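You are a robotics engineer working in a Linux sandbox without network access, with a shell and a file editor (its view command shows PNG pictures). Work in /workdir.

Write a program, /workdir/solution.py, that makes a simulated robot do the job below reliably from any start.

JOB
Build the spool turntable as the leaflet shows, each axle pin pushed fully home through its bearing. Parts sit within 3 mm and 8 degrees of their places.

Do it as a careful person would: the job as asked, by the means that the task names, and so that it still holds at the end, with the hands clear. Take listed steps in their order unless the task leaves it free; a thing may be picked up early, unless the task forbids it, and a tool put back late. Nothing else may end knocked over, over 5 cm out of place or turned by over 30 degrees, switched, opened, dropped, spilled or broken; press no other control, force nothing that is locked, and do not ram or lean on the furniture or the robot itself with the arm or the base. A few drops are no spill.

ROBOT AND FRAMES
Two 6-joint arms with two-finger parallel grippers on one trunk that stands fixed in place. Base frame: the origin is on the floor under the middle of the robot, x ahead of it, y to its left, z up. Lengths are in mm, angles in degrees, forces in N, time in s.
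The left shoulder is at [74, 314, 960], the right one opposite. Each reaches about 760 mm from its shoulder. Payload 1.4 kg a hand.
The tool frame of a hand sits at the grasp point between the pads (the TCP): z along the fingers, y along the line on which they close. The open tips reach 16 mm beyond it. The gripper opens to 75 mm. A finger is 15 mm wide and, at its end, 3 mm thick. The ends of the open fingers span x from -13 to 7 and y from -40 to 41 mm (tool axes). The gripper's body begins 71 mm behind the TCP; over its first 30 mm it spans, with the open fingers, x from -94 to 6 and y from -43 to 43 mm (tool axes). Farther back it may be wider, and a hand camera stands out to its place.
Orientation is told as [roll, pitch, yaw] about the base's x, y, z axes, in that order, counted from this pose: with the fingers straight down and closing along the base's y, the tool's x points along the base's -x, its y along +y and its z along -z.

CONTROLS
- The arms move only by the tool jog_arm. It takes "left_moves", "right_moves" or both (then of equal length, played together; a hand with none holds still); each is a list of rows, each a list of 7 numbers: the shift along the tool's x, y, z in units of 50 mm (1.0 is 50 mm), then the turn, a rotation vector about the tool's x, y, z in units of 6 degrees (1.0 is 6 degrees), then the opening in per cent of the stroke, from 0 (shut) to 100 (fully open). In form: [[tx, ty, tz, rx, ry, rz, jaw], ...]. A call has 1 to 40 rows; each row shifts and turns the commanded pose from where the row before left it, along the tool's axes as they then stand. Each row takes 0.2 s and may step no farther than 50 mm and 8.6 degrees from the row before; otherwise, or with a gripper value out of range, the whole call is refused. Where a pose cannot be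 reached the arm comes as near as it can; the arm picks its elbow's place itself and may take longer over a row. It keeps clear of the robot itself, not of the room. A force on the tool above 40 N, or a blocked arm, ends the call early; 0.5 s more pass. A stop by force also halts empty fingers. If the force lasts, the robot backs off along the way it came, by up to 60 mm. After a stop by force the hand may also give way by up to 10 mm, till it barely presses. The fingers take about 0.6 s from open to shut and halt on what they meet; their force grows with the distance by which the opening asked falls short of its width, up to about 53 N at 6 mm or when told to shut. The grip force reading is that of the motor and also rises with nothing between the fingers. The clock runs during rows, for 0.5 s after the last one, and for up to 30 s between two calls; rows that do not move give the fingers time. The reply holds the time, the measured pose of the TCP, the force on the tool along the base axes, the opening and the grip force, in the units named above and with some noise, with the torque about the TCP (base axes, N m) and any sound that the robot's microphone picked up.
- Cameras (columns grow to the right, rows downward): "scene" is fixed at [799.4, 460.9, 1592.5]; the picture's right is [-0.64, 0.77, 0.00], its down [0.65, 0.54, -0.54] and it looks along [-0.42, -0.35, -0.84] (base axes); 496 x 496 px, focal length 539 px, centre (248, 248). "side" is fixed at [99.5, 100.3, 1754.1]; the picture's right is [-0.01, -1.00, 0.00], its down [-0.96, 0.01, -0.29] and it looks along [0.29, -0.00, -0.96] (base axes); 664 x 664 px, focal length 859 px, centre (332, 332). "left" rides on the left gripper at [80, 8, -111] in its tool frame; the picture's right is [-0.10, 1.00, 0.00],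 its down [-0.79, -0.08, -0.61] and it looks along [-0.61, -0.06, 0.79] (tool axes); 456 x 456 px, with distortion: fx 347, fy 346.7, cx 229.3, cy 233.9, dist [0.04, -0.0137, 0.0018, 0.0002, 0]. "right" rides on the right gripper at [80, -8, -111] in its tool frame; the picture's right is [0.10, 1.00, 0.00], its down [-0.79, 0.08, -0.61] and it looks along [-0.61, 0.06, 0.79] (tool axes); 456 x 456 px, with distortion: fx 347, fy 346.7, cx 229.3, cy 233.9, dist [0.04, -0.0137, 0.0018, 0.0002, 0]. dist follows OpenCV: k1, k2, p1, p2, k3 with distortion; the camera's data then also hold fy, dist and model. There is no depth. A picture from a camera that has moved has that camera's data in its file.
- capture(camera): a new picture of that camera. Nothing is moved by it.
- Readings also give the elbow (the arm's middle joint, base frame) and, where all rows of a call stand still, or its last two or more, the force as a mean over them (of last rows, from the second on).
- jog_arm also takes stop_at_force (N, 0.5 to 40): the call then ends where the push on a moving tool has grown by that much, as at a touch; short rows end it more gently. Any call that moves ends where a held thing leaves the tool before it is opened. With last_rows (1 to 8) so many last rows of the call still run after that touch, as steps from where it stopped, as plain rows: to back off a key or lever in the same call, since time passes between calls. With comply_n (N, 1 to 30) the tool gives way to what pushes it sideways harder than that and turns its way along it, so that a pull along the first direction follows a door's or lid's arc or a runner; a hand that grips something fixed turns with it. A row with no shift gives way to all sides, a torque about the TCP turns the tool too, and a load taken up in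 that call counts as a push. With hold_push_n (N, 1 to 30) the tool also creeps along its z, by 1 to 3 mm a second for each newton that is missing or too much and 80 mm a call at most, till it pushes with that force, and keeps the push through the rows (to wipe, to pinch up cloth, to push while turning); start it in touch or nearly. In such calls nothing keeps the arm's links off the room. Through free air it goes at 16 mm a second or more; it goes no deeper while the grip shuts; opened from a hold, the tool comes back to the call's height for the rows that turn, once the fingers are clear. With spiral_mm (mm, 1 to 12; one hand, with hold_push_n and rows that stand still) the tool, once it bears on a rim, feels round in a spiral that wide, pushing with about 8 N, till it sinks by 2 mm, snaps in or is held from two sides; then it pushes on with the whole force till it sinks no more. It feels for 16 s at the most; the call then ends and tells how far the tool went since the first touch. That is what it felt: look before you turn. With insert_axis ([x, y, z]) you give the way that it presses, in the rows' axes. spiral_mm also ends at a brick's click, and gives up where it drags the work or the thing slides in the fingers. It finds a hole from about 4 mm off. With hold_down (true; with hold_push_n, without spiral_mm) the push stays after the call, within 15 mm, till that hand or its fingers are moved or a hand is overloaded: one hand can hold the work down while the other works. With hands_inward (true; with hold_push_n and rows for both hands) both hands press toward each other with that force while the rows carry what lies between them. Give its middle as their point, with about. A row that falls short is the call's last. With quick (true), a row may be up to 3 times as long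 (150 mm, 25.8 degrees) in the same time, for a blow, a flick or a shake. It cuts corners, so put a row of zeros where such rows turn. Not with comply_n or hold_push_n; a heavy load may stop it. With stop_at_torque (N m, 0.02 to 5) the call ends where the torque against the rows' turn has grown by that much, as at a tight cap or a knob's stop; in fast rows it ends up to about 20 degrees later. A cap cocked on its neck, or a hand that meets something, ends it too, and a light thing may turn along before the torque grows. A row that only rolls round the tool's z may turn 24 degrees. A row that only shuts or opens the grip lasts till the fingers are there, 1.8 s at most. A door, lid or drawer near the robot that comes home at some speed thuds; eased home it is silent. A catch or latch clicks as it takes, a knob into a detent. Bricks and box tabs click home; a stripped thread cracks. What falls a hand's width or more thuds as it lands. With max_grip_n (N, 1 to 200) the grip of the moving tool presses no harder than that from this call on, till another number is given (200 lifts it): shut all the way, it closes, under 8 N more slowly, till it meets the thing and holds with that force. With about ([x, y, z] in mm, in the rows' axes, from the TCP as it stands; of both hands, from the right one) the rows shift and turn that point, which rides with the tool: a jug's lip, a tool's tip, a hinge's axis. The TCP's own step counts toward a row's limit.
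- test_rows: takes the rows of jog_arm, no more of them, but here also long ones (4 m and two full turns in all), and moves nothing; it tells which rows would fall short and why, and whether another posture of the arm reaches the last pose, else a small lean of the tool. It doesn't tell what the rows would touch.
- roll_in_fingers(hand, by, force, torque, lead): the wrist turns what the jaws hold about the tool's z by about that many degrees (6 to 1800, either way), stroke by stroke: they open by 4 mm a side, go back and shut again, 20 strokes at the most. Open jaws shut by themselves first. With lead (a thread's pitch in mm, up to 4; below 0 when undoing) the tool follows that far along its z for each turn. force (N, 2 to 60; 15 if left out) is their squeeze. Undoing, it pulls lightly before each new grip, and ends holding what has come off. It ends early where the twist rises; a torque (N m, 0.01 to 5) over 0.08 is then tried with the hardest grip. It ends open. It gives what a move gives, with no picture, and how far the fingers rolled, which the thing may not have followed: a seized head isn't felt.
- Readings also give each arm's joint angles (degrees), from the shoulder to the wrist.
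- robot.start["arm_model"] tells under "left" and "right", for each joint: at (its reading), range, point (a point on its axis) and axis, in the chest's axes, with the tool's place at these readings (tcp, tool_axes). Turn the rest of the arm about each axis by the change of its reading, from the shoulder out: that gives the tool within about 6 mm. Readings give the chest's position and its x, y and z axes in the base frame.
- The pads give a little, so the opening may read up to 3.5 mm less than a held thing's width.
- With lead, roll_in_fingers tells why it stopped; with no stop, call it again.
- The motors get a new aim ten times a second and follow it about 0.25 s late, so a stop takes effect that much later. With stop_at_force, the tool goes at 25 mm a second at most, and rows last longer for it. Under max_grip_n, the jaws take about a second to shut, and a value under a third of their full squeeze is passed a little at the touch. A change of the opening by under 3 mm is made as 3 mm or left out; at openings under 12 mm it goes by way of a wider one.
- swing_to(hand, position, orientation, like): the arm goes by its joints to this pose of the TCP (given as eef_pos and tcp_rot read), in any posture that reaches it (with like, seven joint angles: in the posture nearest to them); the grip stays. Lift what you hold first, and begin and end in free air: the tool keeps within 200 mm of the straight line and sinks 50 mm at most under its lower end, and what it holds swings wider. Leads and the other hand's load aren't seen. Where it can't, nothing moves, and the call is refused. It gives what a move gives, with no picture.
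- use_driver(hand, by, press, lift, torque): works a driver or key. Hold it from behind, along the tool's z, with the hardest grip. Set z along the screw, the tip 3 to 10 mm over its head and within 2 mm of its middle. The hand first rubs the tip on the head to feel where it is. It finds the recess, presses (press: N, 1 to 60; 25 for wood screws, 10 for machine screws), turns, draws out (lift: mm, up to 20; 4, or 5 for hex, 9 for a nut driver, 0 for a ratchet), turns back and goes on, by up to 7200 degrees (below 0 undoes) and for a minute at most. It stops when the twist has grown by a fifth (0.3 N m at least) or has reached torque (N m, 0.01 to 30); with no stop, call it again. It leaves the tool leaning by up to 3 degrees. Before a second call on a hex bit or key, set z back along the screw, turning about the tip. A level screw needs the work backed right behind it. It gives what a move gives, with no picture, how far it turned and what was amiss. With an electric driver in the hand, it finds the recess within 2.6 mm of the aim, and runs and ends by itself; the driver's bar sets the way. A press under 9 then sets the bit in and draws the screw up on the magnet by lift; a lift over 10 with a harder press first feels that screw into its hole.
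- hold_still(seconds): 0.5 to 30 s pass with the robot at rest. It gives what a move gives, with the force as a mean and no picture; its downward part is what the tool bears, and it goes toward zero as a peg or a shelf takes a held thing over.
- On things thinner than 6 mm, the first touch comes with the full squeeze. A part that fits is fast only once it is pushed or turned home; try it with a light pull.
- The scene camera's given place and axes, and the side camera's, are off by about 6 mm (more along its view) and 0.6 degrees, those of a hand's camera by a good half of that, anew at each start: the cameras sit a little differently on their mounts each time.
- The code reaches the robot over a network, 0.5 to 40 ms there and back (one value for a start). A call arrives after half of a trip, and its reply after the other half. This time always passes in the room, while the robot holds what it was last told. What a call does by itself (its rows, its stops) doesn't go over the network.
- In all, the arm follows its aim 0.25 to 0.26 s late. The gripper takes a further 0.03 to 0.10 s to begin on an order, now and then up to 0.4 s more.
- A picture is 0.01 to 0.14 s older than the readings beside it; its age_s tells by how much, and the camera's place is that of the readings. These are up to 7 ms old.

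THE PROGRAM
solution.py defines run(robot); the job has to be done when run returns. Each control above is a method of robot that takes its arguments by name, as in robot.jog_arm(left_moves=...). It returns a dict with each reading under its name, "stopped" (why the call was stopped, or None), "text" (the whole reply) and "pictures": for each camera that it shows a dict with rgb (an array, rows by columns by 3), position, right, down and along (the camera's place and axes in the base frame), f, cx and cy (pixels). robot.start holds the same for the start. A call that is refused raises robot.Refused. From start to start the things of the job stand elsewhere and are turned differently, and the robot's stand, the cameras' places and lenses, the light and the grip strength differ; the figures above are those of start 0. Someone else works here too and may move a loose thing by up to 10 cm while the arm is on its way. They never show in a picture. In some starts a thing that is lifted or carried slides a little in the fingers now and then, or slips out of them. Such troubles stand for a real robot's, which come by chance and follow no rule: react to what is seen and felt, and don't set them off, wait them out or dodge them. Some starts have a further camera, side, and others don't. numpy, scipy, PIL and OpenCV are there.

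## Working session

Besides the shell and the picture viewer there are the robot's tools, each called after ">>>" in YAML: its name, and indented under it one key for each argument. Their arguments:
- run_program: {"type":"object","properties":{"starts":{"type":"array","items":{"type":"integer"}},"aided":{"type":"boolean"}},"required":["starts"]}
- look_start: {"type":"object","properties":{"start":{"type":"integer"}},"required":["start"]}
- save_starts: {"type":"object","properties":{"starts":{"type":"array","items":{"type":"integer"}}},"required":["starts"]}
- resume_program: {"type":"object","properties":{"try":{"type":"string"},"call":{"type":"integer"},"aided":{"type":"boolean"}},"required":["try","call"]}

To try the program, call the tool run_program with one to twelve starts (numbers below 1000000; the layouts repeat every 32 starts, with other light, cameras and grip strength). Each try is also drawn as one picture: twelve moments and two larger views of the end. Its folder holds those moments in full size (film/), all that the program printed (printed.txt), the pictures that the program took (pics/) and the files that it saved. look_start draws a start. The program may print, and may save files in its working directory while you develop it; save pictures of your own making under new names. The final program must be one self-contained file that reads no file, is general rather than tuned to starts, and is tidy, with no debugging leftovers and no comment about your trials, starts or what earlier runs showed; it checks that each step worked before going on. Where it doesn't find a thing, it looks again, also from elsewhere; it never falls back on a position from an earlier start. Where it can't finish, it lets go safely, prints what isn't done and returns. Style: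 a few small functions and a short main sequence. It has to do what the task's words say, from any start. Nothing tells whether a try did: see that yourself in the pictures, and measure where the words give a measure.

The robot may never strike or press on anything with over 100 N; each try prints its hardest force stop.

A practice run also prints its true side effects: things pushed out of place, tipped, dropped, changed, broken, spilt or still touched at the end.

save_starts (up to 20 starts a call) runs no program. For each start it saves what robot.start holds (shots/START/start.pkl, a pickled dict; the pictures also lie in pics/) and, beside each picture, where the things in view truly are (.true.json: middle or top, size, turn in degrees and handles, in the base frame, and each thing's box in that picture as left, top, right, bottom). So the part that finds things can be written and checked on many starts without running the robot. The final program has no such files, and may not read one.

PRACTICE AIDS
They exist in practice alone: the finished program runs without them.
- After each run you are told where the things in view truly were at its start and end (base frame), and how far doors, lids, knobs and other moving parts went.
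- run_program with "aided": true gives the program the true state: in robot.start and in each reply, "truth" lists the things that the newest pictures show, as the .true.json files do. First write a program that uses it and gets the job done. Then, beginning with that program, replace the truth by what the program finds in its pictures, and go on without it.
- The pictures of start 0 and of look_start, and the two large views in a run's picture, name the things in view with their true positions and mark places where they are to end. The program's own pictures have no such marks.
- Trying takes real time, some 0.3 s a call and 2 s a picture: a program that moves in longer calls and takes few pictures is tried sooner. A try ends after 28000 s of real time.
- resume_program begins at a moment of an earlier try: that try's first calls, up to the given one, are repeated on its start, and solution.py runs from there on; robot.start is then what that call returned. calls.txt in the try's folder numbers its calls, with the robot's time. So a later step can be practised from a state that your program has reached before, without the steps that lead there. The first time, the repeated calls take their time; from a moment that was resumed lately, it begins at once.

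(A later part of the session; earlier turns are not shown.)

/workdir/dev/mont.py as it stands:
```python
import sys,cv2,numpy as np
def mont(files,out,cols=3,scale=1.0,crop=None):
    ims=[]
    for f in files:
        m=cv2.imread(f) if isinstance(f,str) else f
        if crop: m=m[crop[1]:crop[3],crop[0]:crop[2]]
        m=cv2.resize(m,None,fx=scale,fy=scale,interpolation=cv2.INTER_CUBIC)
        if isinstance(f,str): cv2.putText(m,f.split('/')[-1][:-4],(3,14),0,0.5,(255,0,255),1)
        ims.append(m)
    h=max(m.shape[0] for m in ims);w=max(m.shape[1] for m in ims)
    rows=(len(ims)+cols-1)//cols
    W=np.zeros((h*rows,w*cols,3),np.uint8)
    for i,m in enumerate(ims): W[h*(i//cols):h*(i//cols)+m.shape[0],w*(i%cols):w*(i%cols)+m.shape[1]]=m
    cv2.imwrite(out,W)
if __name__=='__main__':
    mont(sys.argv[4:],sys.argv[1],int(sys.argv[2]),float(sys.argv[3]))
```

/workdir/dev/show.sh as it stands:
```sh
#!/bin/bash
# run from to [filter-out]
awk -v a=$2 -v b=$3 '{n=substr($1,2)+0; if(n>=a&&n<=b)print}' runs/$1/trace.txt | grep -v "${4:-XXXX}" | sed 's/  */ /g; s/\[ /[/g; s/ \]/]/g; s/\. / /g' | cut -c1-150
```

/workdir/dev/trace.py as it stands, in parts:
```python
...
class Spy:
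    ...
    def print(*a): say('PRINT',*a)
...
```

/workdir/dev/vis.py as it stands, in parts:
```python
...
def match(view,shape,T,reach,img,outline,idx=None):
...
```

```bash
cd /workdir && dev/show.sh 035_start3767 93 545 "nudge\|track \|seen_in\|held \|grip left 75\|strays" | cut -c1-170 | head -190
```

```text
[93] CHECKPOINT
[93] == fit_pins 194
[93] = fetch ['left', 'pin']
[94] grip left 32 -> 32.4 0.0
[102] steered [-0.6 -0.1 0.1 -0 -0.2 0.1] lean 5 j3 133
[103] grip left 0 -> 13.1 53.4
[104] = lay_down ['left', 'pin']
[107] letgo pin [-0.1, -0.1, 0.1]
[108] grip left 22 -> 22.1 0.0
[109] laid [409.5 241.2 796.5 0.1 5.6 -9.5] tool [406.6 241.7 810.6 0.1 10.3 -9.5]
[109] = recover ['left', 'pin']
[116] truth [('yellow', [327.0, 367.0, 745.0], -109.0, 90), ('yellow', [312.0, 324.0, 745.0], -109.0, 90), ('yellow', [420.0, 244.0, 737.0], -104.0, 9
[116] stray_grip lean 44 head -8 w 14 False room 24.8
[117] grip left 24 -> 24.4 0.0
[119] follow pin m0.83 [404.4 243.9 742 -0.7 28.3 -9.5] moved [6.9 -3.8 0.4 1.3 1.6 -0.4]
[121] follow pin m0.79 [407.4 242.9 741.2 -1.2 28.5 -10.1] moved [3.2 -0.5 0.7 -0.2 0.2 -0.6]
[124] follow pin m0.85 [414.2 241.7 739.4 -1.3 29.1 -9.8] moved [6.9 -0 1.8 -0.2 0.5 0.3]
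[127] follow pin m0.86 [414.5 242.8 739.1 -0.5 29.4 -8.8] moved [0.2 1.1 -0.2 0.2 0.4 0.9]
[129] follow pin m0.82 [413.6 243.4 739.6 -0.9 29.1 -8.5] moved [-1.1 0.5 0 -0.5 -0.3 0.2]
[133] follow pin m0.81 [413.4 243.6 739.5 -0.8 29.1 -8.5] moved [-0.1 0.2 -0.2 0 -0 0.]
[133] steered [0.6 -1 0.7 -0.2 -0.1 -0.6] lean 42 j3 150
[134] grip left 0 -> 13.1 53.5
[135] = lay_down ['left', 'pin']
[138] letgo pin [0.0, 0.3, 0.1]
[139] grip left 22 -> 22.1 0.0
[140] laid [385.7 241.5 811.4 -0.2 40.7 -10.4] tool [383.9 241.9 826.8 -0.2 -30.2 -10.2]
[140] TROUBLE in recover : the pin lay the wrong way round
[140] PRINT Trying again: the pin lay the wrong way round.
[140] = fetch ['left', 'pin']
[140] = recover ['left', 'pin']
[147] truth [('yellow', [327.0, 367.0, 745.0], -109.0, 90), ('yellow', [312.0, 324.0, 745.0], -109.0, 90), ('yellow', [387.0, 239.0, 737.0], -126.0, 9
[147] stray_grip lean 31 head -33 w 14 True room 23.0
[148] grip left 24 -> 23.0 0.1
[150] follow pin m0.77 [379.9 242.6 740.5 -1 -1.6 -33.5] moved [-1.3 -3.5 -0.5 -2 -0.4 -0.6]
[152] follow pin m0.96 [380.1 242.9 740.1 -1.4 -0.3 -33.6] moved [-0.1 0.4 -0.4 -0.4 1.3 -0.1]
[157] follow pin m0.90 [378.1 244.5 740.9 -1 0 -34.1] moved [-2.5 0.2 0.8 0.4 0.3 -0.5]
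[163] follow pin m0.91 [377.6 245.4 741.3 -0.6 0.3 -33.9] moved [-0.9 0.5 0.4 0.4 0.3 0.2]
[163] steered [1.2 0.3 0.1 -0.6 -0.1 0.8] lean 30 j3 143
[164] grip left 0 -> 13.1 53.2
[177] miss [-0 0.1 -0.3 -0.1 0.4 -0.1]
[177] steered [-0 0.1 -0.3 -0.1 0.4 -0.1] lean 31 j3 149
[179] miss [-23 1.3 -2 0.1 1.4 0.4]
[181] miss [-22.9 1.2 -3.8 0.2 0.7 0.5]
[183] miss [-23 1.2 -2.5 0.1 1 0.6]
[183] miss [-23 1.2 -2.5 0.1 1 0.6]
[184] PRINT Trying again: the pin did not go in.
[185] grip left 0 -> 13.1 53.0
[192] miss [1.4 0.1 -0.2 -0.1 0.2 -0.2]
[192] steered [1.4 0.1 -0.2 -0.1 0.2 -0.2] lean 31 j3 137
[194] miss [-19.4 -0.4 0.6 0.1 1.5 1.9]
[196] miss [-2.5 -0.2 0.8 0 -4.2 0.1]
[196] miss [-2.5 -0.2 0.8 0 -4.2 0.1]
[196] letgo pin [-0.5, 0.1, 0.5]
[197] grip left 26 -> 26.0 0.0
[199] = shift_base ['left', array([-10., 0., 0.]), np.float64(-119.0)]
[200] grip left 34 -> 34.0 0.1
[206] steered [0.6 -1.2 0.2 -0.5 -0.2 0.] lean 15 j3 87
[207] grip left 0 -> 6.4 45.8
[210] grip left 34 -> 33.6 0.0
[213] = fetch ['left', 'pin']
[214] grip left 32 -> 33.6 0.1
[222] steered [-0.3 0.1 0.5 0.5 0.3 0.] lean 15 j3 143
[223] grip left 0 -> 13.1 53.4
[224] = lay_down ['left', 'pin']
[227] letgo pin [-0.3, 0.7, 2.7]
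[228] grip left 22 -> 22.1 0.1
[229] laid [383.3 241.9 795.4 -0 0.3 -10.4] tool [377.9 242.9 810.5 -0 -14.4 -10.4]
[229] = recover ['left', 'pin']
[236] truth [('yellow', [391.0, 244.0, 737.0], -102.0, 90), ('yellow', [312.0, 324.0, 745.0], -109.0, 90), ('yellow', [485.0, 88.0, 747.0], 115.0, 93)
[236] stray_grip lean 30 head -9 w 14 False room 31.8
[237] grip left 24 -> 23.9 0.1
[239] follow pin m0.63 [370.6 246.5 747.2 -2.9 26.9 -11.6] moved [1.5 -2.2 0.3 0.2 0.2 -1.7]
[241] follow pin m0.81 [376.4 244.6 739.7 -3.1 27.6 -14.9] moved [8.8 -0.5 -4 1.2 0.9 -2.8]
[246] follow pin m0.89 [370.4 245.9 743.1 -1.7 27.1 -12.8] moved [-7 -0.3 0.2 0.4 -0.5 1.8]
[249] follow pin m0.84 [375.3 245 743.4 -2.7 26.6 -12.8] moved [4.3 0.1 2.5 -1 -0.5 -0.]
[255] follow pin m0.91 [376.2 243.7 743.3 -3 26.1 -13.3] moved [1.1 -1.1 0.4 -0 -0.5 -0.5]
[255] steered [-0.5 0.7 -1 0.6 0.6 0.1] lean 30 j3 147
[256] grip left 0 -> 12.9 53.7
[257] = lay_down ['left', 'pin']
[260] letgo pin [-0.1, -0.1, 0.1]
[261] grip left 22 -> 21.9 0.0
[262] laid [384 242.6 812.6 0.2 25.9 -10.4] tool [379.4 243.4 827.3 0.2 -30.3 -10.6]
[262] TROUBLE in recover : the pin lay the wrong way round
[262] PRINT Trying again: the pin lay the wrong way round.
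[262] = fetch ['left', 'pin']
[262] = recover ['left', 'pin']
[269] truth [('yellow', [399.0, 244.0, 737.0], -103.0, 90), ('yellow', [312.0, 324.0, 745.0], -109.0, 90), ('yellow', [485.0, 88.0, 747.0], 115.0, 93)
[269] stray_grip lean 30 head -15 w 14 False room 31.0
[270] grip left 24 -> 23.7 0.1
[272] follow pin m0.60 [378.1 248.3 748 -1.3 25.5 -16.] moved [2.4 -0.3 0.3 -1.7 -0.7 -1.8]
[274] follow pin m0.77 [379.8 248 742.5 0.7 29.5 -10.9] moved [3.9 0.3 -4.2 -0.4 4 4.6]
[282] follow pin m0.87 [380.7 245.8 741.6 -1.6 29.2 -12.9] moved [1.6 -1.9 -0 -1.4 -0.3 -1.8]
[282] steered [-1.2 1.1 -0.6 1.2 0.3 1.7] lean 27 j3 143
[283] grip left 0 -> 12.9 53.4
[284] = lay_down ['left', 'pin']
[287] letgo pin [0.5, 1.0, -0.2]
[288] grip left 22 -> 21.9 0.1
[289] laid [384.6 243.4 809.8 0.2 25.8 -10.1] tool [379.6 244.3 825.2 0.2 -30.2 -10.2]
[289] TROUBLE in recover : the pin lay the wrong way round
[289] PRINT Trying again: the pin lay the wrong way round.
[289] = fetch ['left', 'pin']
[289] = recover ['left', 'pin']
[296] truth [('yellow', [414.0, 242.0, 737.0], -110.0, 90), ('yellow', [312.0, 324.0, 745.0], -109.0, 90), ('yellow', [485.0, 88.0, 747.0], 115.0, 93)
[296] stray_grip lean 44 head -11 w 14 False room 20.2
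[297] grip left 24 -> 23.7 0.1
[299] follow pin m0.84 [399.4 243.6 741.7 -0.3 29.5 -15.] moved [6.9 -4.7 -0.4 1.6 3.2 -3.2]
[301] follow pin m0.82 [397.7 244.8 742 -0.4 28.6 -15.9] moved [-1.8 0.7 -0.7 0.4 -0.9 -0.8]
[304] follow pin m0.86 [402.8 244.5 741 0.1 28.1 -15.5] moved [4.8 1.1 1.5 0.3 -0.6 0.4]
[308] follow pin m0.89 [406.4 243 739.4 -0.8 29 -16.4] moved [4.2 -0.5 0.4 -0.5 1 -0.8]
[308] TROUBLE in steer : the left hand did not get into line with the pin
[308] PRINT Trying again: the left hand did not get into line with the pin.
[309] = fetch ['left', 'pin']
[309] = recover ['left', 'pin']
[316] truth [('yellow', [414.0, 242.0, 737.0], -110.0, 90), ('yellow', [312.0, 324.0, 745.0], -109.0, 90), ('yellow', [485.0, 88.0, 747.0], 115.0, 93)
[316] stray_grip lean 44 head -13 w 14 False room 22.7
[317] grip left 24 -> 24.4 0.1
[319] follow pin m0.86 [400 244.1 740.8 0.7 28.7 -13.5] moved [5.3 -3.2 -0.3 -1.4 2.7 -1.8]
[321] follow pin m0.85 [408.2 241.9 738.1 -2 30.8 -15.4] moved [8.7 -0.3 1.7 -1.8 2.2 -1.7]
[329] follow pin m0.82 [401.5 242.5 743.3 -1.9 31.8 -17.8] moved [-8.3 -1.2 1 1.4 1 -2.]
[329] TROUBLE in steer : the left hand did not get into line with the pin
[329] PRINT Trying again: the left hand did not get into line with the pin.
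[330] = fetch ['left', 'pin']
[330] = recover ['left', 'pin']
[337] truth [('yellow', [414.0, 242.0, 737.0], -110.0, 90), ('yellow', [312.0, 324.0, 745.0], -109.0, 90), ('yellow', [485.0, 88.0, 747.0], 115.0, 93)
[337] stray_grip lean 44 head -11 w 14 False room 45.2
[338] grip left 24 -> 24.2 0.0
[340] follow pin m0.84 [398.7 244.6 741.8 0.4 28.4 -12.1] moved [6.9 -2.5 -0 1.3 1.4 -1.3]
[342] follow pin m0.81 [404.5 242.7 740.4 -1.7 28.3 -13.4] moved [6 -0.6 1.6 -1.5 -0.1 -1.1]
[345] follow pin m0.84 [405.6 242.5 739.9 -0.9 28.9 -13.] moved [1.2 0.1 0 0.6 0.7 0.3]
[347] follow pin m0.85 [407.4 242.1 739.7 -1.7 28.1 -13.1] moved [1.8 0 0.8 -0.8 -0.8 -0.]
[349] follow pin m0.86 [406.4 242.1 740.2 -1.1 27.5 -12.5] moved [-1.1 -0.2 -0.1 0.4 -0.6 0.5]
[349] steered [0.1 -0.2 -0.7 -0.3 0.5 -0.4] lean 43 j3 153
[350] grip left 0 -> 13.1 52.8
[351] = lay_down ['left', 'pin']
[354] letgo pin [0.3, 0.4, -0.1]
[355] grip left 22 -> 22.1 0.1
[356] laid [409.4 192.6 811.2 0.1 41.1 -17.3] tool [406.9 193.4 825.9 0.1 -29.5 -17.4]
[356] TROUBLE in recover : the pin lay the wrong way round
[356] PRINT Trying again: the pin lay the wrong way round.
[356] = fetch ['left', 'pin']
[356] = recover ['left', 'pin']
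[363] truth [('yellow', [405.0, 203.0, 737.0], -123.0, 90), ('yellow', [312.0, 324.0, 745.0], -109.0, 90), ('yellow', [485.0, 88.0, 747.0], 115.0, 93)
[363] stray_grip lean 32 head -29 w 14 True room 50.4
[364] grip left 24 -> 23.9 0.0
[366] follow pin m0.73 [397.9 203.4 740.8 -0.8 -2 -29.3] moved [-2.1 -3.4 1.9 -1.5 0.1 0.1]
[368] follow pin m0.92 [396.7 203.8 741.2 -1.2 -0.5 -29.6] moved [-1.3 -0.3 0.4 -0.5 1.5 -0.3]
[371] follow pin m0.96 [395.7 204.2 741.8 -0.9 -0.3 -30.] moved [-1.1 -0.1 0.7 0.3 0.3 -0.4]
[371] steered [0.9 0.9 -0.8 0.1 0.3 0.8] lean 30 j3 139
[372] grip left 0 -> 13.1 53.1
[381] miss [0.1 0.5 0.6 0.4 0.4 -0.4]
[381] steered [0.1 0.5 0.6 0.4 0.4 -0.4] lean 30 j3 137
[383] miss [-15.3 -0.1 -0.3 -0.3 0.6 0.]
[385] miss [-2.5 0.6 -0.1 -0.1 -0.2 -0.]
[385] miss [-2.5 0.6 -0.1 -0.1 -0.2 -0.]
[385] letgo pin [-1.0, 0.1, 1.7]
[386] grip left 26 -> 26.0 0.1
[388] = shift_base ['left', array([0., 0., 0.]), np.float64(-120.0)]
[389] grip left 34 -> 34.0 0.1
[397] steered [-0.2 1.4 -0.8 0.5 0.1 0.4] lean 15 j3 87
[398] grip left 0 -> 6.7 45.1
[401] grip left 34 -> 33.6 0.0
[404] = fetch ['left', 'pin']
[405] grip left 32 -> 33.6 0.0
[409] TROUBLE in steer : the left hand did not get into line with the pin board
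[409] PRINT Trying again: the left hand did not get into line with the pin board.
[410] = fetch ['left', 'pin']
[410] = recover ['left', 'pin']
[417] truth [('yellow', [489.0, 84.0, 746.0], 118.0, 92), ('yellow', [322.0, 324.0, 745.0], -109.0, 90), ('yellow', [434.0, 8.0, 747.0], -6.0, 92)]
[417] stray_grip lean 16 head -16 w 14 True room 7.6
[418] grip left 24 -> 23.5 0.0
[420] follow pin m0.74 [311.9 329.6 746.6 0.5 -0.7 -16.5] moved [-1.4 -1.9 -0.3 1.6 0.6 -0.1]
[422] follow pin m0.94 [312.7 328.8 746.2 0.1 0.5 -17.] moved [1 -0.6 -0.4 -0.4 1.2 -0.5]
[425] follow pin m0.88 [312.5 328.8 746.5 1.6 1.9 -17.8] moved [-0.2 0 0.3 1.5 1.4 -0.8]
[425] steered [-0.1 -0 -0.7 -1.6 -1.2 0.8] lean 14 j3 146
[426] grip left 0 -> 13.1 52.8
[427] = lay_down ['left', 'pin']
[430] letgo pin [0.2, 0.1, 0.2]
[431] grip left 22 -> 22.1 0.0
[432] laid [407.8 243.4 796.2 -0.1 1.6 -9.2] tool [402.5 244.3 810.1 -0.1 -14.6 -9.2]
[432] = recover ['left', 'pin']
[439] truth [('yellow', [489.0, 84.0, 746.0], 118.0, 92), ('yellow', [419.0, 244.0, 737.0], -102.0, 90), ('yellow', [434.0, 8.0, 747.0], -6.0, 92)]
[439] stray_grip lean 44 head -9 w 14 False room 32.1
[440] grip left 24 -> 23.9 0.0
[442] follow pin m0.86 [398.5 243.6 745.2 -3 30.6 -14.5] moved [1 -4.4 0.1 0.8 3.9 -3.6]
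[444] follow pin m0.77 [407.2 242.7 742.6 -2.9 29.5 -14.2] moved [8.8 1.2 2.1 -0 -1.1 0.2]
[449] follow pin m0.75 [404.7 244.8 744.3 -4.8 29.7 -14.3] moved [-3.4 1.5 0.2 -1.9 0.2 -0.1]
[451] follow pin m0.81 [405.7 244.2 744.3 -4.5 30.9 -15.6] moved [1 -0.4 0.5 1 1.3 -1.]
[456] follow pin m0.81 [405.7 243.9 743.8 -5.4 31.2 -16.9] moved [0.3 -0.3 -0.4 -0.2 0.4 -1.1]
[456] steered [0.4 0.3 0.5 0.7 -1.4 2.3] lean 41 j3 151
[457] grip left 0 -> 13.1 52.7
```

```bash
cd /workdir && dev/show.sh 035_start3767 109 116 "zzz" | cut -c1-170; dev/show.sh 035_start3767 404 410 "zzz" | cut -c1-170; dev/show.sh 035_start3767 520 540 "zzz" | cut -c1-150; python3 dev/mont.py /tmp/o.png 3 0.6 runs/035_start3767/ov/{0114,0116,0121,0147,0407,0409}.jpg
```

```text
[109] laid [409.5 241.2 796.5 0.1 5.6 -9.5] tool [406.6 241.7 810.6 0.1 10.3 -9.5]
[109] = recover ['left', 'pin']
[110] grip left 75 -> 75.0 0.1
[112] track base q0.74 [400.8 83.3 739.4 -3.4 1.4 29.6] moved [-1.9 -5.1 5.4 -3.4 1.4 0.3]
[112] seen_in pin None p0 q0.22
[112] seen_in pin None p1 q0.29
[112] seen_in pin None p2 q0.23
[114] track base q0.69 [407.5 98.2 732.1 1 -0.3 29.6] moved [10.8 3.7 -4.9 1 -0.3 -0.1]
[114] track bearing stand q0.69 [460.8 347.7 735.3 1 -0.1 -65.8] moved [-1.5 -5.5 4 1 -0.1 -0.]
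[114] track pin board q0.00 [309.6 324 728.4 -0 -0 -107.4] moved [0 -0 -0 -0 -0 -0.]
[114] strays [407 242 730.] 0 [('pin', 0.78, 398.0, 248.0, 746.0, -9.0)]
[116] track base q0.71 [406.5 96.4 735 0.3 0.8 29.7] moved [-1.2 0.7 -0.2 0.3 0.8 0.1]
[116] track bearing stand q0.70 [460.7 347.9 735 1 -0.4 -65.9] moved [0 1.8 2 1 -0.4 -0.1]
[116] track pin board q0.00 [309.6 324 728.4 -0 -0 -107.4] moved [0 -0 -0 -0 -0 -0.]
[116] strays [398 248 746.] 0 [('pin', 0.73, 399.0, 249.0, 745.0, -9.0)]
[116] truth [('yellow', [327.0, 367.0, 745.0], -109.0, 90), ('yellow', [312.0, 324.0, 745.0], -109.0, 90), ('yellow', [420.0, 244.0, 737.0], -104.0, 9
[116] stray_grip lean 44 head -8 w 14 False room 24.8
[404] = fetch ['left', 'pin']
[405] grip left 32 -> 33.6 0.0
[407] track pin board q0.47 [331.1 334 710.1 -6.6 1.5 -106.2] moved [-3.3 -9.8 16 -6.6 1.5 -0.]
[409] track pin board q0.73 [323.3 324.7 730.3 4.7 -0.2 -106.8] moved [9.1 -13.3 19.2 4.7 -0.2 -0.7]
[409] TROUBLE in steer : the left hand did not get into line with the pin board
[409] PRINT Trying again: the left hand did not get into line with the pin board.
[410] = fetch ['left', 'pin']
[410] = recover ['left', 'pin']
[523] nudged to [-1 -0.3 0.7 0.6 -0.3 -0.5]
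[524] held pin q0.59/0.59 [-0.8 -0 -15.4 -0 29.2 -0.] w 13.1
[524] track base q0.62 [441.6 57.1 736.3 -0 0.1 147.2] moved [-0 -1.1 -0.2 -0 0.1 -0.4]
[524] nudge from [-1 1.5 0.3 0.6 -0.4 -0.9]
[526] nudged to [-1.1 -0 0.4 0 -0.4 -0.5]
[527] held pin q0.59/0.59 [-0.8 -0 -15.4 -0 29.5 -0.] w 13.1
[527] track base q0.63 [441.1 56.7 736.1 0.1 -0 147.9] moved [0.1 0.6 -0 0.1 -0 0.7]
[527] nudge from [-1.2 -1.6 0.4 -0 -0.7 0.2]
[529] nudged to [-0.5 -0.3 0.5 0.3 -0.8 -0.1]
[530] held pin q0.59/0.59 [-0.8 -0 -15.4 -0 29.8 -0.] w 13.1
[530] track base q0.64 [440.8 56.6 736.2 -0.1 -0 147.7] moved [0.2 0.3 0.1 -0.1 -0 -0.2]
[530] miss [0.7 0.2 -0.6 -0.4 1.1 0.3]
[530] steered [0.7 0.2 -0.6 -0.4 1.1 0.3] lean 29 j3 135
[532] held pin q0.57/0.57 [-0.8 -0 -15.4 -0 29 -0.] w 13.1
[532] track base q0.61 [446.8 50.6 736.5 0.1 0 147.2] moved [-8.2 1.8 0.2 0.1 0 -0.4]
[532] miss [-20.9 1 0.5 0.1 -0.4 0.2]
[534] held pin q0.50/0.50 [-0.9 -0 -15.3 -0 28.9 -0.] w 13.1
[534] track base q0.62 [459.6 39.5 736.4 -0.1 -0.1 145.1] moved [-16.8 2.4 -0 -0.1 -0.1 -2.1]
[534] miss [-14.9 -0.1 3.7 -0 -0.5 1.7]
[536] held pin q0.48/0.48 [-1 0 -15.4 -0 28.1 -0.] w 13.1
[536] track base q0.61 [473.6 28.6 736.4 0.1 0.1 141.5] moved [-17.7 1 -0.1 0.1 0.1 -3.6]
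[536] miss [-13.3 -0.6 4.4 0.1 -1.3 4.]
[536] miss [-13.3 -0.6 4.4 0.1 -1.3 4.]
[537] PRINT Trying again: the pin did not go in.
[538] grip left 0 -> 13.1 53.0
[540] = shift_base ['right', array([-20., 20., 0.]), np.float64(6.0)]
```

View /tmp/o.png

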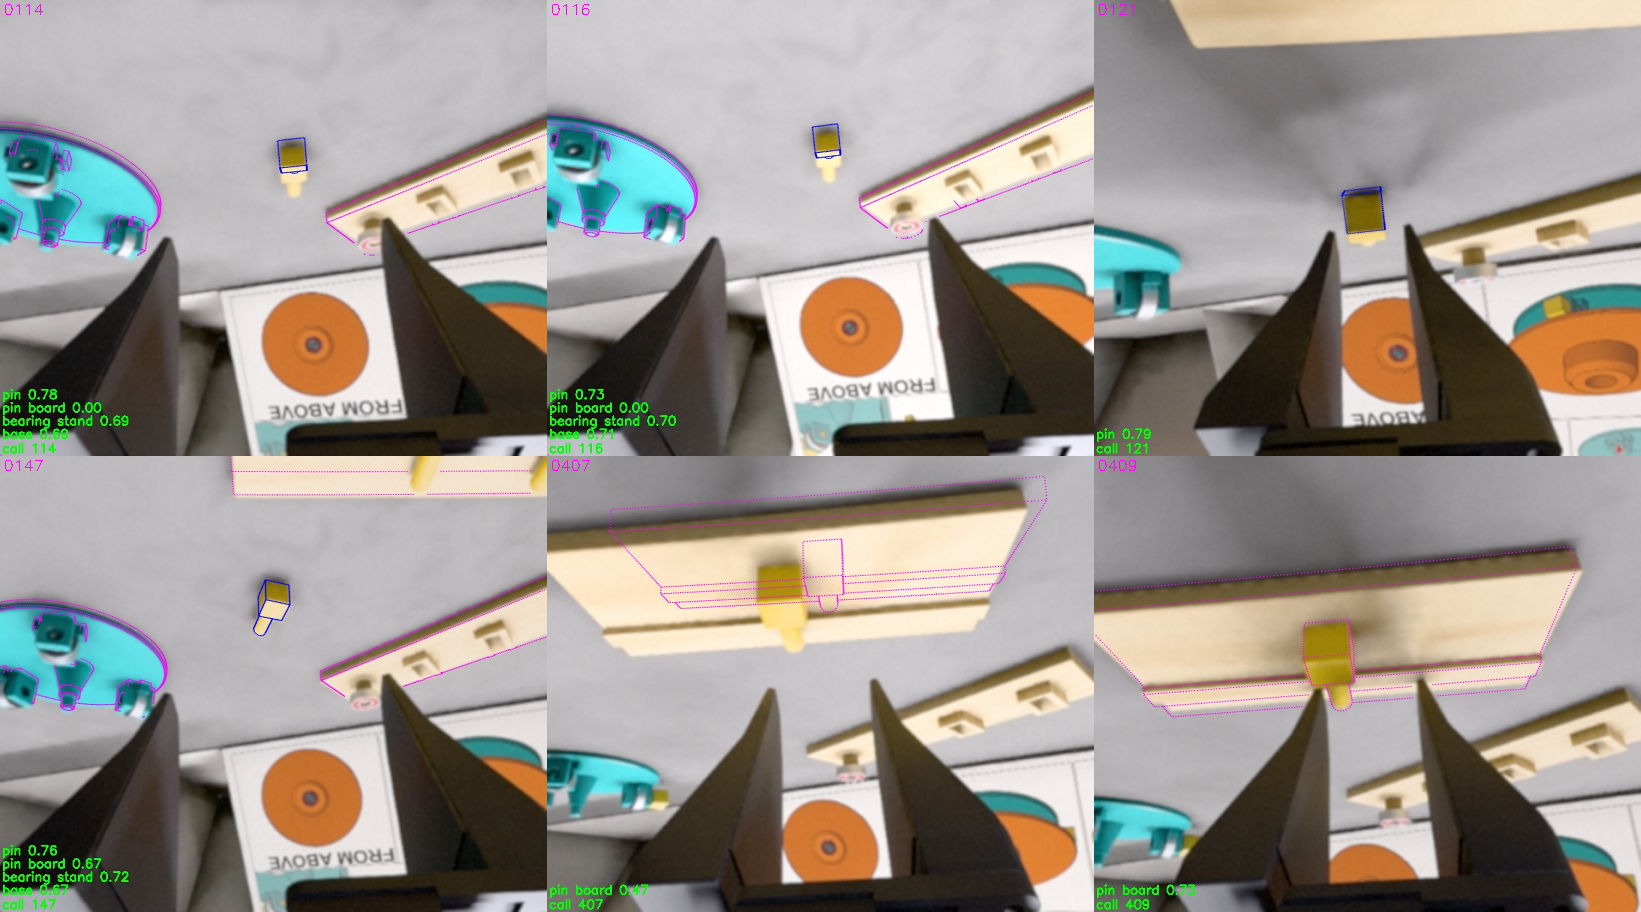

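```bash
cd /workdir && grep "track pin board" runs/035_start3767/trace.txt | grep -v "q0.00" | cut -c1-130 | sed -n 1,40p; ls -la /tmp/hunt.pkl; cat dev/t13.py dev/t14.py dev/t16.py | cut -c1-220; python3 - <<'EOF'
import re,glob,numpy as np
Z={}
for f in glob.glob('/workdir/runs/0[23]*/trace.txt'):
    for l in open(f):
        m=re.match(r'\[(\d+)\] +track (base|bearing stand|pin board) q(\S+) \[(.*?)\]',l)
        if m and float(m[3])>=.4: Z.setdefault(m[2],[]).append((float(m[3]),float(m[4].split()[2])))
for k,v in Z.items():
    v=np.array(v)
    for a,b in ((.4,.5),(.5,.55),(.55,.6),(.6,.65),(.65,1)):
        z=v[(v[:,0]>=a)&(v[:,0]<b),1]
        if len(z): print(k,a,b,len(z),np.percentile(z,[0,1,10,50,90,99,100]).round())
EOF
```

```text
[96]   track pin board q0.74 [ 308.5  327.3  730.5   -1.4    2.1 -107.2] moved [-15.9   2.3  13.5  -1.4   2.1  -0.5]
[98]   track pin board q0.74 [ 309.9  323.4  728.4   -0.     0.1 -107.5] moved [ 0.5  0.6 -0.3 -0.   0.1 -0.3]
[102]   track pin board q0.73 [ 309.6  324.   728.3   -0.1   -0.1 -107.4] moved [-0.6 -0.5 -0.  -0.1 -0.1  0.1]
[145]   track pin board q0.66 [ 306.6  321.8  736.6   -1.    -0.4 -106.4] moved [ 3.  -2.3  8.1 -1.  -0.4  1. ]
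[147]   track pin board q0.67 [ 307.6  320.8  735.9   -0.8   -0.3 -106.2] moved [ 1.3 -0.3 -0.4 -0.8 -0.3  0.1]
[216]   track pin board q0.72 [ 309.2  332.5  730.    -2.6    1.8 -107.2] moved [-11.1  -3.1  -5.7  -2.5   1.8  -0.9]
[218]   track pin board q0.68 [ 312.7  327.9  731.1    0.2    0.1 -107.3] moved [ 0.3  0.4 -0.5  0.2  0.1 -0.1]
[222]   track pin board q0.69 [ 312.8  328.4  730.9    0.1   -0.1 -107.4] moved [-0.7  0.1 -0.3  0.1 -0.1 -0.1]
[234]   track pin board q0.62 [ 307.9  321.1  734.8   -0.7    0.1 -106.5] moved [ 8.5 -2.5  4.1 -0.7  0.1  0.8]
[236]   track pin board q0.61 [ 306.6  321.7  736.8   -0.8   -0.1 -106.3] moved [-0.3 -2.6  2.7 -0.8 -0.1  0.3]
[267]   track pin board q0.63 [ 307.9  320.5  734.5   -0.6    0.  -106.6] moved [ 1.  -0.  -2.1 -0.6  0.  -0.3]
[269]   track pin board q0.64 [ 307.3  320.7  736.4   -0.6   -0.1 -106.5] moved [ 0.  -1.8  2.5 -0.6 -0.1  0.1]
[294]   track pin board q0.64 [ 307.8  320.8  734.4   -0.6   -0.1 -106.5] moved [ 0.  -0.8 -1.7 -0.6 -0.1 -0.1]
[314]   track pin board q0.64 [ 307.5  320.8  736.1   -0.8   -0.2 -106.5] moved [ 0.4 -1.4  2.1 -0.8 -0.2  0.1]
[316]   track pin board q0.64 [ 316.7  316.3  721.7    0.    -0.  -106.3] moved [  1.9   8.7 -14.    0.   -0.    0.2]
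[335]   track pin board q0.58 [ 325.8  312.3  707.6   -0.     0.  -106.4] moved [  1.4   9.9 -14.1  -0.    0.   -0.1]
[337]   track pin board q0.72 [ 340.4  328.4  694.3    0.3    0.2 -106.1] moved [-19.6   9.5 -13.4   0.3   0.2   0.3]
[407]   track pin board q0.47 [ 331.1  334.   710.1   -6.6    1.5 -106.2] moved [-3.3 -9.8 16.  -6.6  1.5 -0. ]
[409]   track pin board q0.73 [ 323.3  324.7  730.3    4.7   -0.2 -106.8] moved [  9.1 -13.3  19.2   4.7  -0.2  -0.7]
[415]   track pin board q0.71 [ 320.1  327.8  732.3   -1.    -0.3 -106.5] moved [-1.9 -1.6  1.1 -1.  -0.3  0.3]
[417]   track pin board q0.71 [ 319.3  328.3  732.2   -1.2   -0.3 -106.4] moved [ 0.3 -2.8 -0.7 -1.2 -0.3  0. ]
[437]   track pin board q0.56 [ 319.   319.1  733.2   -0.     0.2 -106. ] moved [ 9.4 -0.3  0.  -0.   0.2  0.4]
[439]   track pin board q0.65 [ 327.8  317.   721.2    0.1    0.3 -105.9] moved [ -0.8   9.  -11.7   0.1   0.3   0.1]
[468]   track pin board q0.65 [ 337.   313.5  707.    -0.     0.1 -105.9] moved [  0.2  10.  -14.   -0.    0.1  -0. ]
[470]   track pin board q0.46 [ 355.7  347.7  692.9    0.     0.  -105.9] moved [-38.1   8.6 -14.    0.    0.    0. ]
[489]   track pin board q0.63 [ 323.   319.1  728.1    1.9   -0.1 -105.9] moved [ -1.6 -15.   21.1   1.9  -0.1   0. ]
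[491]   track pin board q0.55 [ 322.   319.5  730.4    0.2    0.  -105.8] moved [0.  2.4 1.  0.2 0.  0.1]
-rw-r--r-- 1 agent agent 99390371 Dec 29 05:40 /tmp/hunt.pkl
# collects the hunt views of logged runs with the true place of the stray part in the view's map
exec(open('dev/dv.py').read())
import re
SH={S.name:S for S in HOLDERS}; out=[]
def truepose(t):
    return at(*t['centre'][:2],730,t['yaw']-(150 if 'base' in t['name'] else 0))
for run in sorted(glob.glob('runs/024_*')+glob.glob('runs/026_*')+glob.glob('runs/030_*')):
    if not glob.glob(run+'/log.pkl'): continue
    F={f[0]:f for f in pickle.load(open(run+'/fits.pkl','rb'))}; L=pickle.load(open(run+'/log.pkl','rb'))
    part=None; calls={}; drop=0
    for l in open(run+'/trace.txt'):
        m=re.match(r"\[(\d+)\] = recover \['left', '(.*)'\]",l)
        if m: part=m[2]
        if 'INJECTED' in l or 'left the tool' in l: drop+=1
        m=re.match(r"\[(\d+)\]   strays",l)
        if m: calls[int(m[1])]=(part,drop)
    known={}; last={}; cnt={}
    for n in sorted(F):
        _,vp,tool,w,items=F[n]; TR=L[n][1].get('truth') or []
        for t in TR: last[t['name']]=t
        fresh=[]
        for nm,T,q in items:
            if nm in SH and q>.55: known[nm]=T; fresh.append(nm)
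        if n not in calls or not fresh or len(known)<3: continue
        part,drop=calls[n]
        small=[t for t in TR if 'skate' in t['name'] or 'axle' in t['name']]
        # shift from truth to map, by the freshly tracked holders
        d=np.mean([known[nm][:3,3]-(*last[NAMES[nm]]['centre'][:2],730) for nm in fresh],0)
        filled=[]; used=set()
        for seat in SEATS:
            H=known[seat.holder.name]; dd=H[:3,3]-(*last[NAMES[seat.holder.name]]['centre'][:2],730)
            c=apply(H@seat.pose,(10.5,0,0) if seat.part is PIN else (0,0,0))-dd
            k=[i for i,t in enumerate(small) if norm(np.array(t['centre'])-c)<7 and ('axle' in t['name'])==(seat.part is PIN)]
            filled.append(bool(k)); used|=set(k)
        stray=[(np.array(t['centre'])+d,t['tilt']) for i,t in enumerate(small) if i not in used and ('axle' in t['name'])==(part=='pin') and t['centre'][2]>720]
        key=(part,drop); cnt[key]=cnt.get(key,0)+1
        if cnt[key]>14: continue
        out.append(dict(run=run[5:],n=n,pic=L[n][1]['pictures']['left'],vp=vp,tool=tool,w=w,known=dict(known),filled=filled,part=part,stray=stray,drop=drop))
pickle.dump(out,open('/tmp/hunt.pkl','wb'))
for part in ('pin','upright bearing','flat bearing'):
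    r=[x for x in out if x['part']==part]; print(part,len(r),'with stray',sum(len(x['stray'])>0 for x in r),'several',sum(len(x['stray'])>1 for x in r))
# runs the stray detector on the collected hunt views
exec(open('dev/dv.py').read())
from multiprocessing import Pool
cv2.setNumThreads(1)
D=pickle.load(open('/tmp/hunt.pkl','rb')); PT={'pin':PIN,'upright bearing':WHEEL,'flat bearing':BEARING}
def mk(x):
    v=View(x['pic'],x['vp']); v.free[365:]=0; v.hide(finger_shape(round(x['w'])).hulls,x['tool']); K=x['known']
    v.hide(STAND.hulls[1:],K[STAND.name])
    for seat,f in zip(SEATS,x['filled']): v.hide(seat.part.hulls if f else [],K[seat.holder.name]@seat.pose)
    return v,np.median([T[2,3] for T in K.values()])
def one(i):
    x=D[i]; v,table=mk(x); part=PT[x['part']]; res=[]; t0=time.time()
    for pose,m,shape in loose_parts(v,part,table):
        c=apply(pose,(10.5,0,0) if shape is PIN else (0,0,0))
        d,tilt=min([(norm(c-s),t) for s,t in x['stray']]+[(999,0)])
        res.append((m,d,shape.name,pose,tilt))
    vis=[]
    for s,t in x['stray']:
        px=v.project(np.eye(4),[s])
        if 20<px[0,0]<436 and 20<px[0,1]<345 and sample(v.free,px[None])[0,0]>.5 and norm(s-x['vp'][:3,3])<400: vis.append(t)
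    return res,vis,time.time()-t0
if __name__=='__main__':
    idx=[i for i,x in enumerate(D) if len(sys.argv)<3 or sys.argv[2] in x['part']]
    with Pool(2) as p: R=dict(zip(idx,p.map(one,idx,4)))
    pickle.dump(R,open(sys.argv[1],'wb'))
    for kind in ('pin','bearing'):
        I=[i for i in R if kind in D[i]['part']]
        if not I: continue
        tr=[max([r[0] for r in R[i][0] if r[1]<14]+[0]) for i in I if R[i][1]]
        fa=[r[0] for i in I for r in R[i][0] if r[1]>25 and norm((r[3]-D[i]['vp'])[:3,3])<420]
        print(kind,'views',len(I),'stray in view',len(tr),'secs',round(np.mean([R[i][2] for i in I]),1))
        for th in (.5,.58,.62,.7,.8): print('  >',th,'found',sum(t>th for t in tr),'false',sum(f>th for f in fa))
    for i in R:
        for m,d,nm,pose,tilt in R[i][0]:
            if d<14 and m>.58:
                ax=pose[:3,0] if nm=='pin' else pose[:3,1] if 'upr' in nm else pose[:3,2]
                e=np.degrees(np.arccos(abs(ax[2])))-(tilt if tilt<=90 else 180-tilt)
                if abs(e)>8 or (tilt%90>10 and tilt%90<80): print('   ',D[i]['run'],D[i]['n'],nm,f'm{m:.2f} d{d:.0f} true tilt {tilt} err {e:.0f}')
exec(open('dev/t14.py').read().split("if __name__")[0])
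R=pickle.load(open(sys.argv[1],'rb')); ims=[]
for i,(res,vis,_) in R.items():
    x=D[i]; v=None
    show=[(m,d,nm,pose) for m,d,nm,pose,tilt in res if d>25 and m>(.64 if nm=='pin' else .58) and pose[0,3]<x['known']['bearing stand'][0,3]+70]
    if vis and not any(d<14 and m>.62 for m,d,*_ in res): show+=[(0,0,None,at(*x['stray'][0][0]))]
    for m,d,nm,pose in show:
        v=v or mk(x)[0]; c=v.project(pose,[(4,0,0)])[0].clip(50,400); S={s.name:s for s in SMALL}
        ims.append(overlay(v,[(S[nm],pose)] if nm else [],2,(c[0]-50,c[1]-50,c[0]+50,c[1]+50),text=f"{x['run'][-4:]}:{x['n']} "+(f"{m:.2f} {d:.0f}" if nm else 'MISSED')))
mont(ims,'/tmp/a.png',7); print(len(ims))
base 0.4 0.5 1 [733. 733. 733. 733. 733. 733. 733.]
base 0.5 0.55 8 [727. 727. 728. 731. 733. 733. 733.]
base 0.55 0.6 28 [723. 724. 728. 731. 735. 738. 738.]
base 0.6 0.65 190 [721. 725. 727. 733. 738. 741. 741.]
base 0.65 1 6325 [717. 722. 728. 734. 738. 741. 744.]
bearing stand 0.4 0.5 5 [711. 711. 712. 719. 728. 733. 734.]
bearing stand 0.5 0.55 1 [733. 733. 733. 733. 733. 733. 733.]
bearing stand 0.55 0.6 7 [724. 724. 726. 728. 734. 742. 743.]
bearing stand 0.6 0.65 146 [724. 725. 727. 733. 737. 739. 739.]
bearing stand 0.65 1 1917 [715. 719. 727. 732. 736. 739. 744.]
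pin board 0.4 0.5 13 [693. 695. 711. 726. 736. 739. 739.]
pin board 0.5 0.55 14 [683. 684. 688. 724. 728. 730. 730.]
pin board 0.55 0.6 13 [708. 708. 714. 725. 733. 736. 737.]
pin board 0.6 0.65 39 [707. 711. 721. 727. 736. 737. 737.]
pin board 0.65 1 1070 [694. 717. 724. 732. 737. 739. 748.]
```

```bash
cd /workdir && cp -r src src_v9pre && head -5 dev/dv.py | cut -c1-200 && sed -i "s#glob.glob('runs/030_\*'))#glob.glob('runs/030_*')+glob.glob('runs/032_*')+glob.glob('runs/033_*')+glob.glob('runs/035_*')+glob.glob('runs/027_*'))#" dev/t13.py && python3 dev/t13.py && python3 - <<'EOF'
import re,glob,numpy as np
q=[float(m[1]) for f in glob.glob('/workdir/runs/0[23]*/trace.txt') for l in open(f) for m in [re.match(r'\[\d+\] +track platter q(\S+)',l)] if m]
print(len(q),np.percentile(q,[0,1,2,5,10,50]))
EOF
time python3 dev/t14.py /tmp/A.pkl pin
```

```text
# offline helpers
import sys,glob,pickle,json,time
sys.path.insert(0,'dev')
for f in sorted(glob.glob('src/[a-f]_*.py')): exec(open(f).read())
from mont import mont
pin 119 with stray 85 several 2
upright bearing 107 with stray 93 several 0
flat bearing 30 with stray 28 several 0
809 [0.     0.5824 0.64   0.66   0.68   0.81  ]
pin views 119 stray in view 83 secs 4.8
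  > 0.5 found 73 false 104
  > 0.58 found 71 false 34
  > 0.62 found 71 false 28
  > 0.7 found 66 false 12
  > 0.8 found 55 false 3
    030_start3623 192 pin m0.87 d13 true tilt 56 err 2
    030_start3623 194 pin m0.82 d2 true tilt 56 err 3
    030_start3623 196 pin m0.87 d5 true tilt 56 err 2
    030_start3623 200 pin m0.82 d4 true tilt 56 err 5
    030_start3623 202 pin m0.93 d2 true tilt 56 err 1
    030_start3623 204 pin m0.81 d7 true tilt 56 err 4
    030_start3623 206 pin m0.84 d6 true tilt 56 err 2
    030_start3623 208 pin m0.85 d7 true tilt 56 err 3
    030_start3623 210 pin m0.90 d4 true tilt 56 err 2
    030_start3623 270 pin m0.78 d6 true tilt 56 err 5
    030_start3623 272 pin m0.88 d6 true tilt 56 err 3
    032_start3668 288 pin m0.64 d10 true tilt 90 err -28
    035_start3767 114 pin m0.79 d14 true tilt 90 err -27
    035_start3767 234 pin m0.62 d12 true tilt 90 err -27
    035_start3767 267 pin m0.63 d11 true tilt 90 err -27
    035_start3767 294 pin m0.69 d11 true tilt 90 err -27
    035_start3767 314 pin m0.81 d12 true tilt 90 err -27
real	4m50.146s
user	9m18.248s
sys	0m0.715s
```

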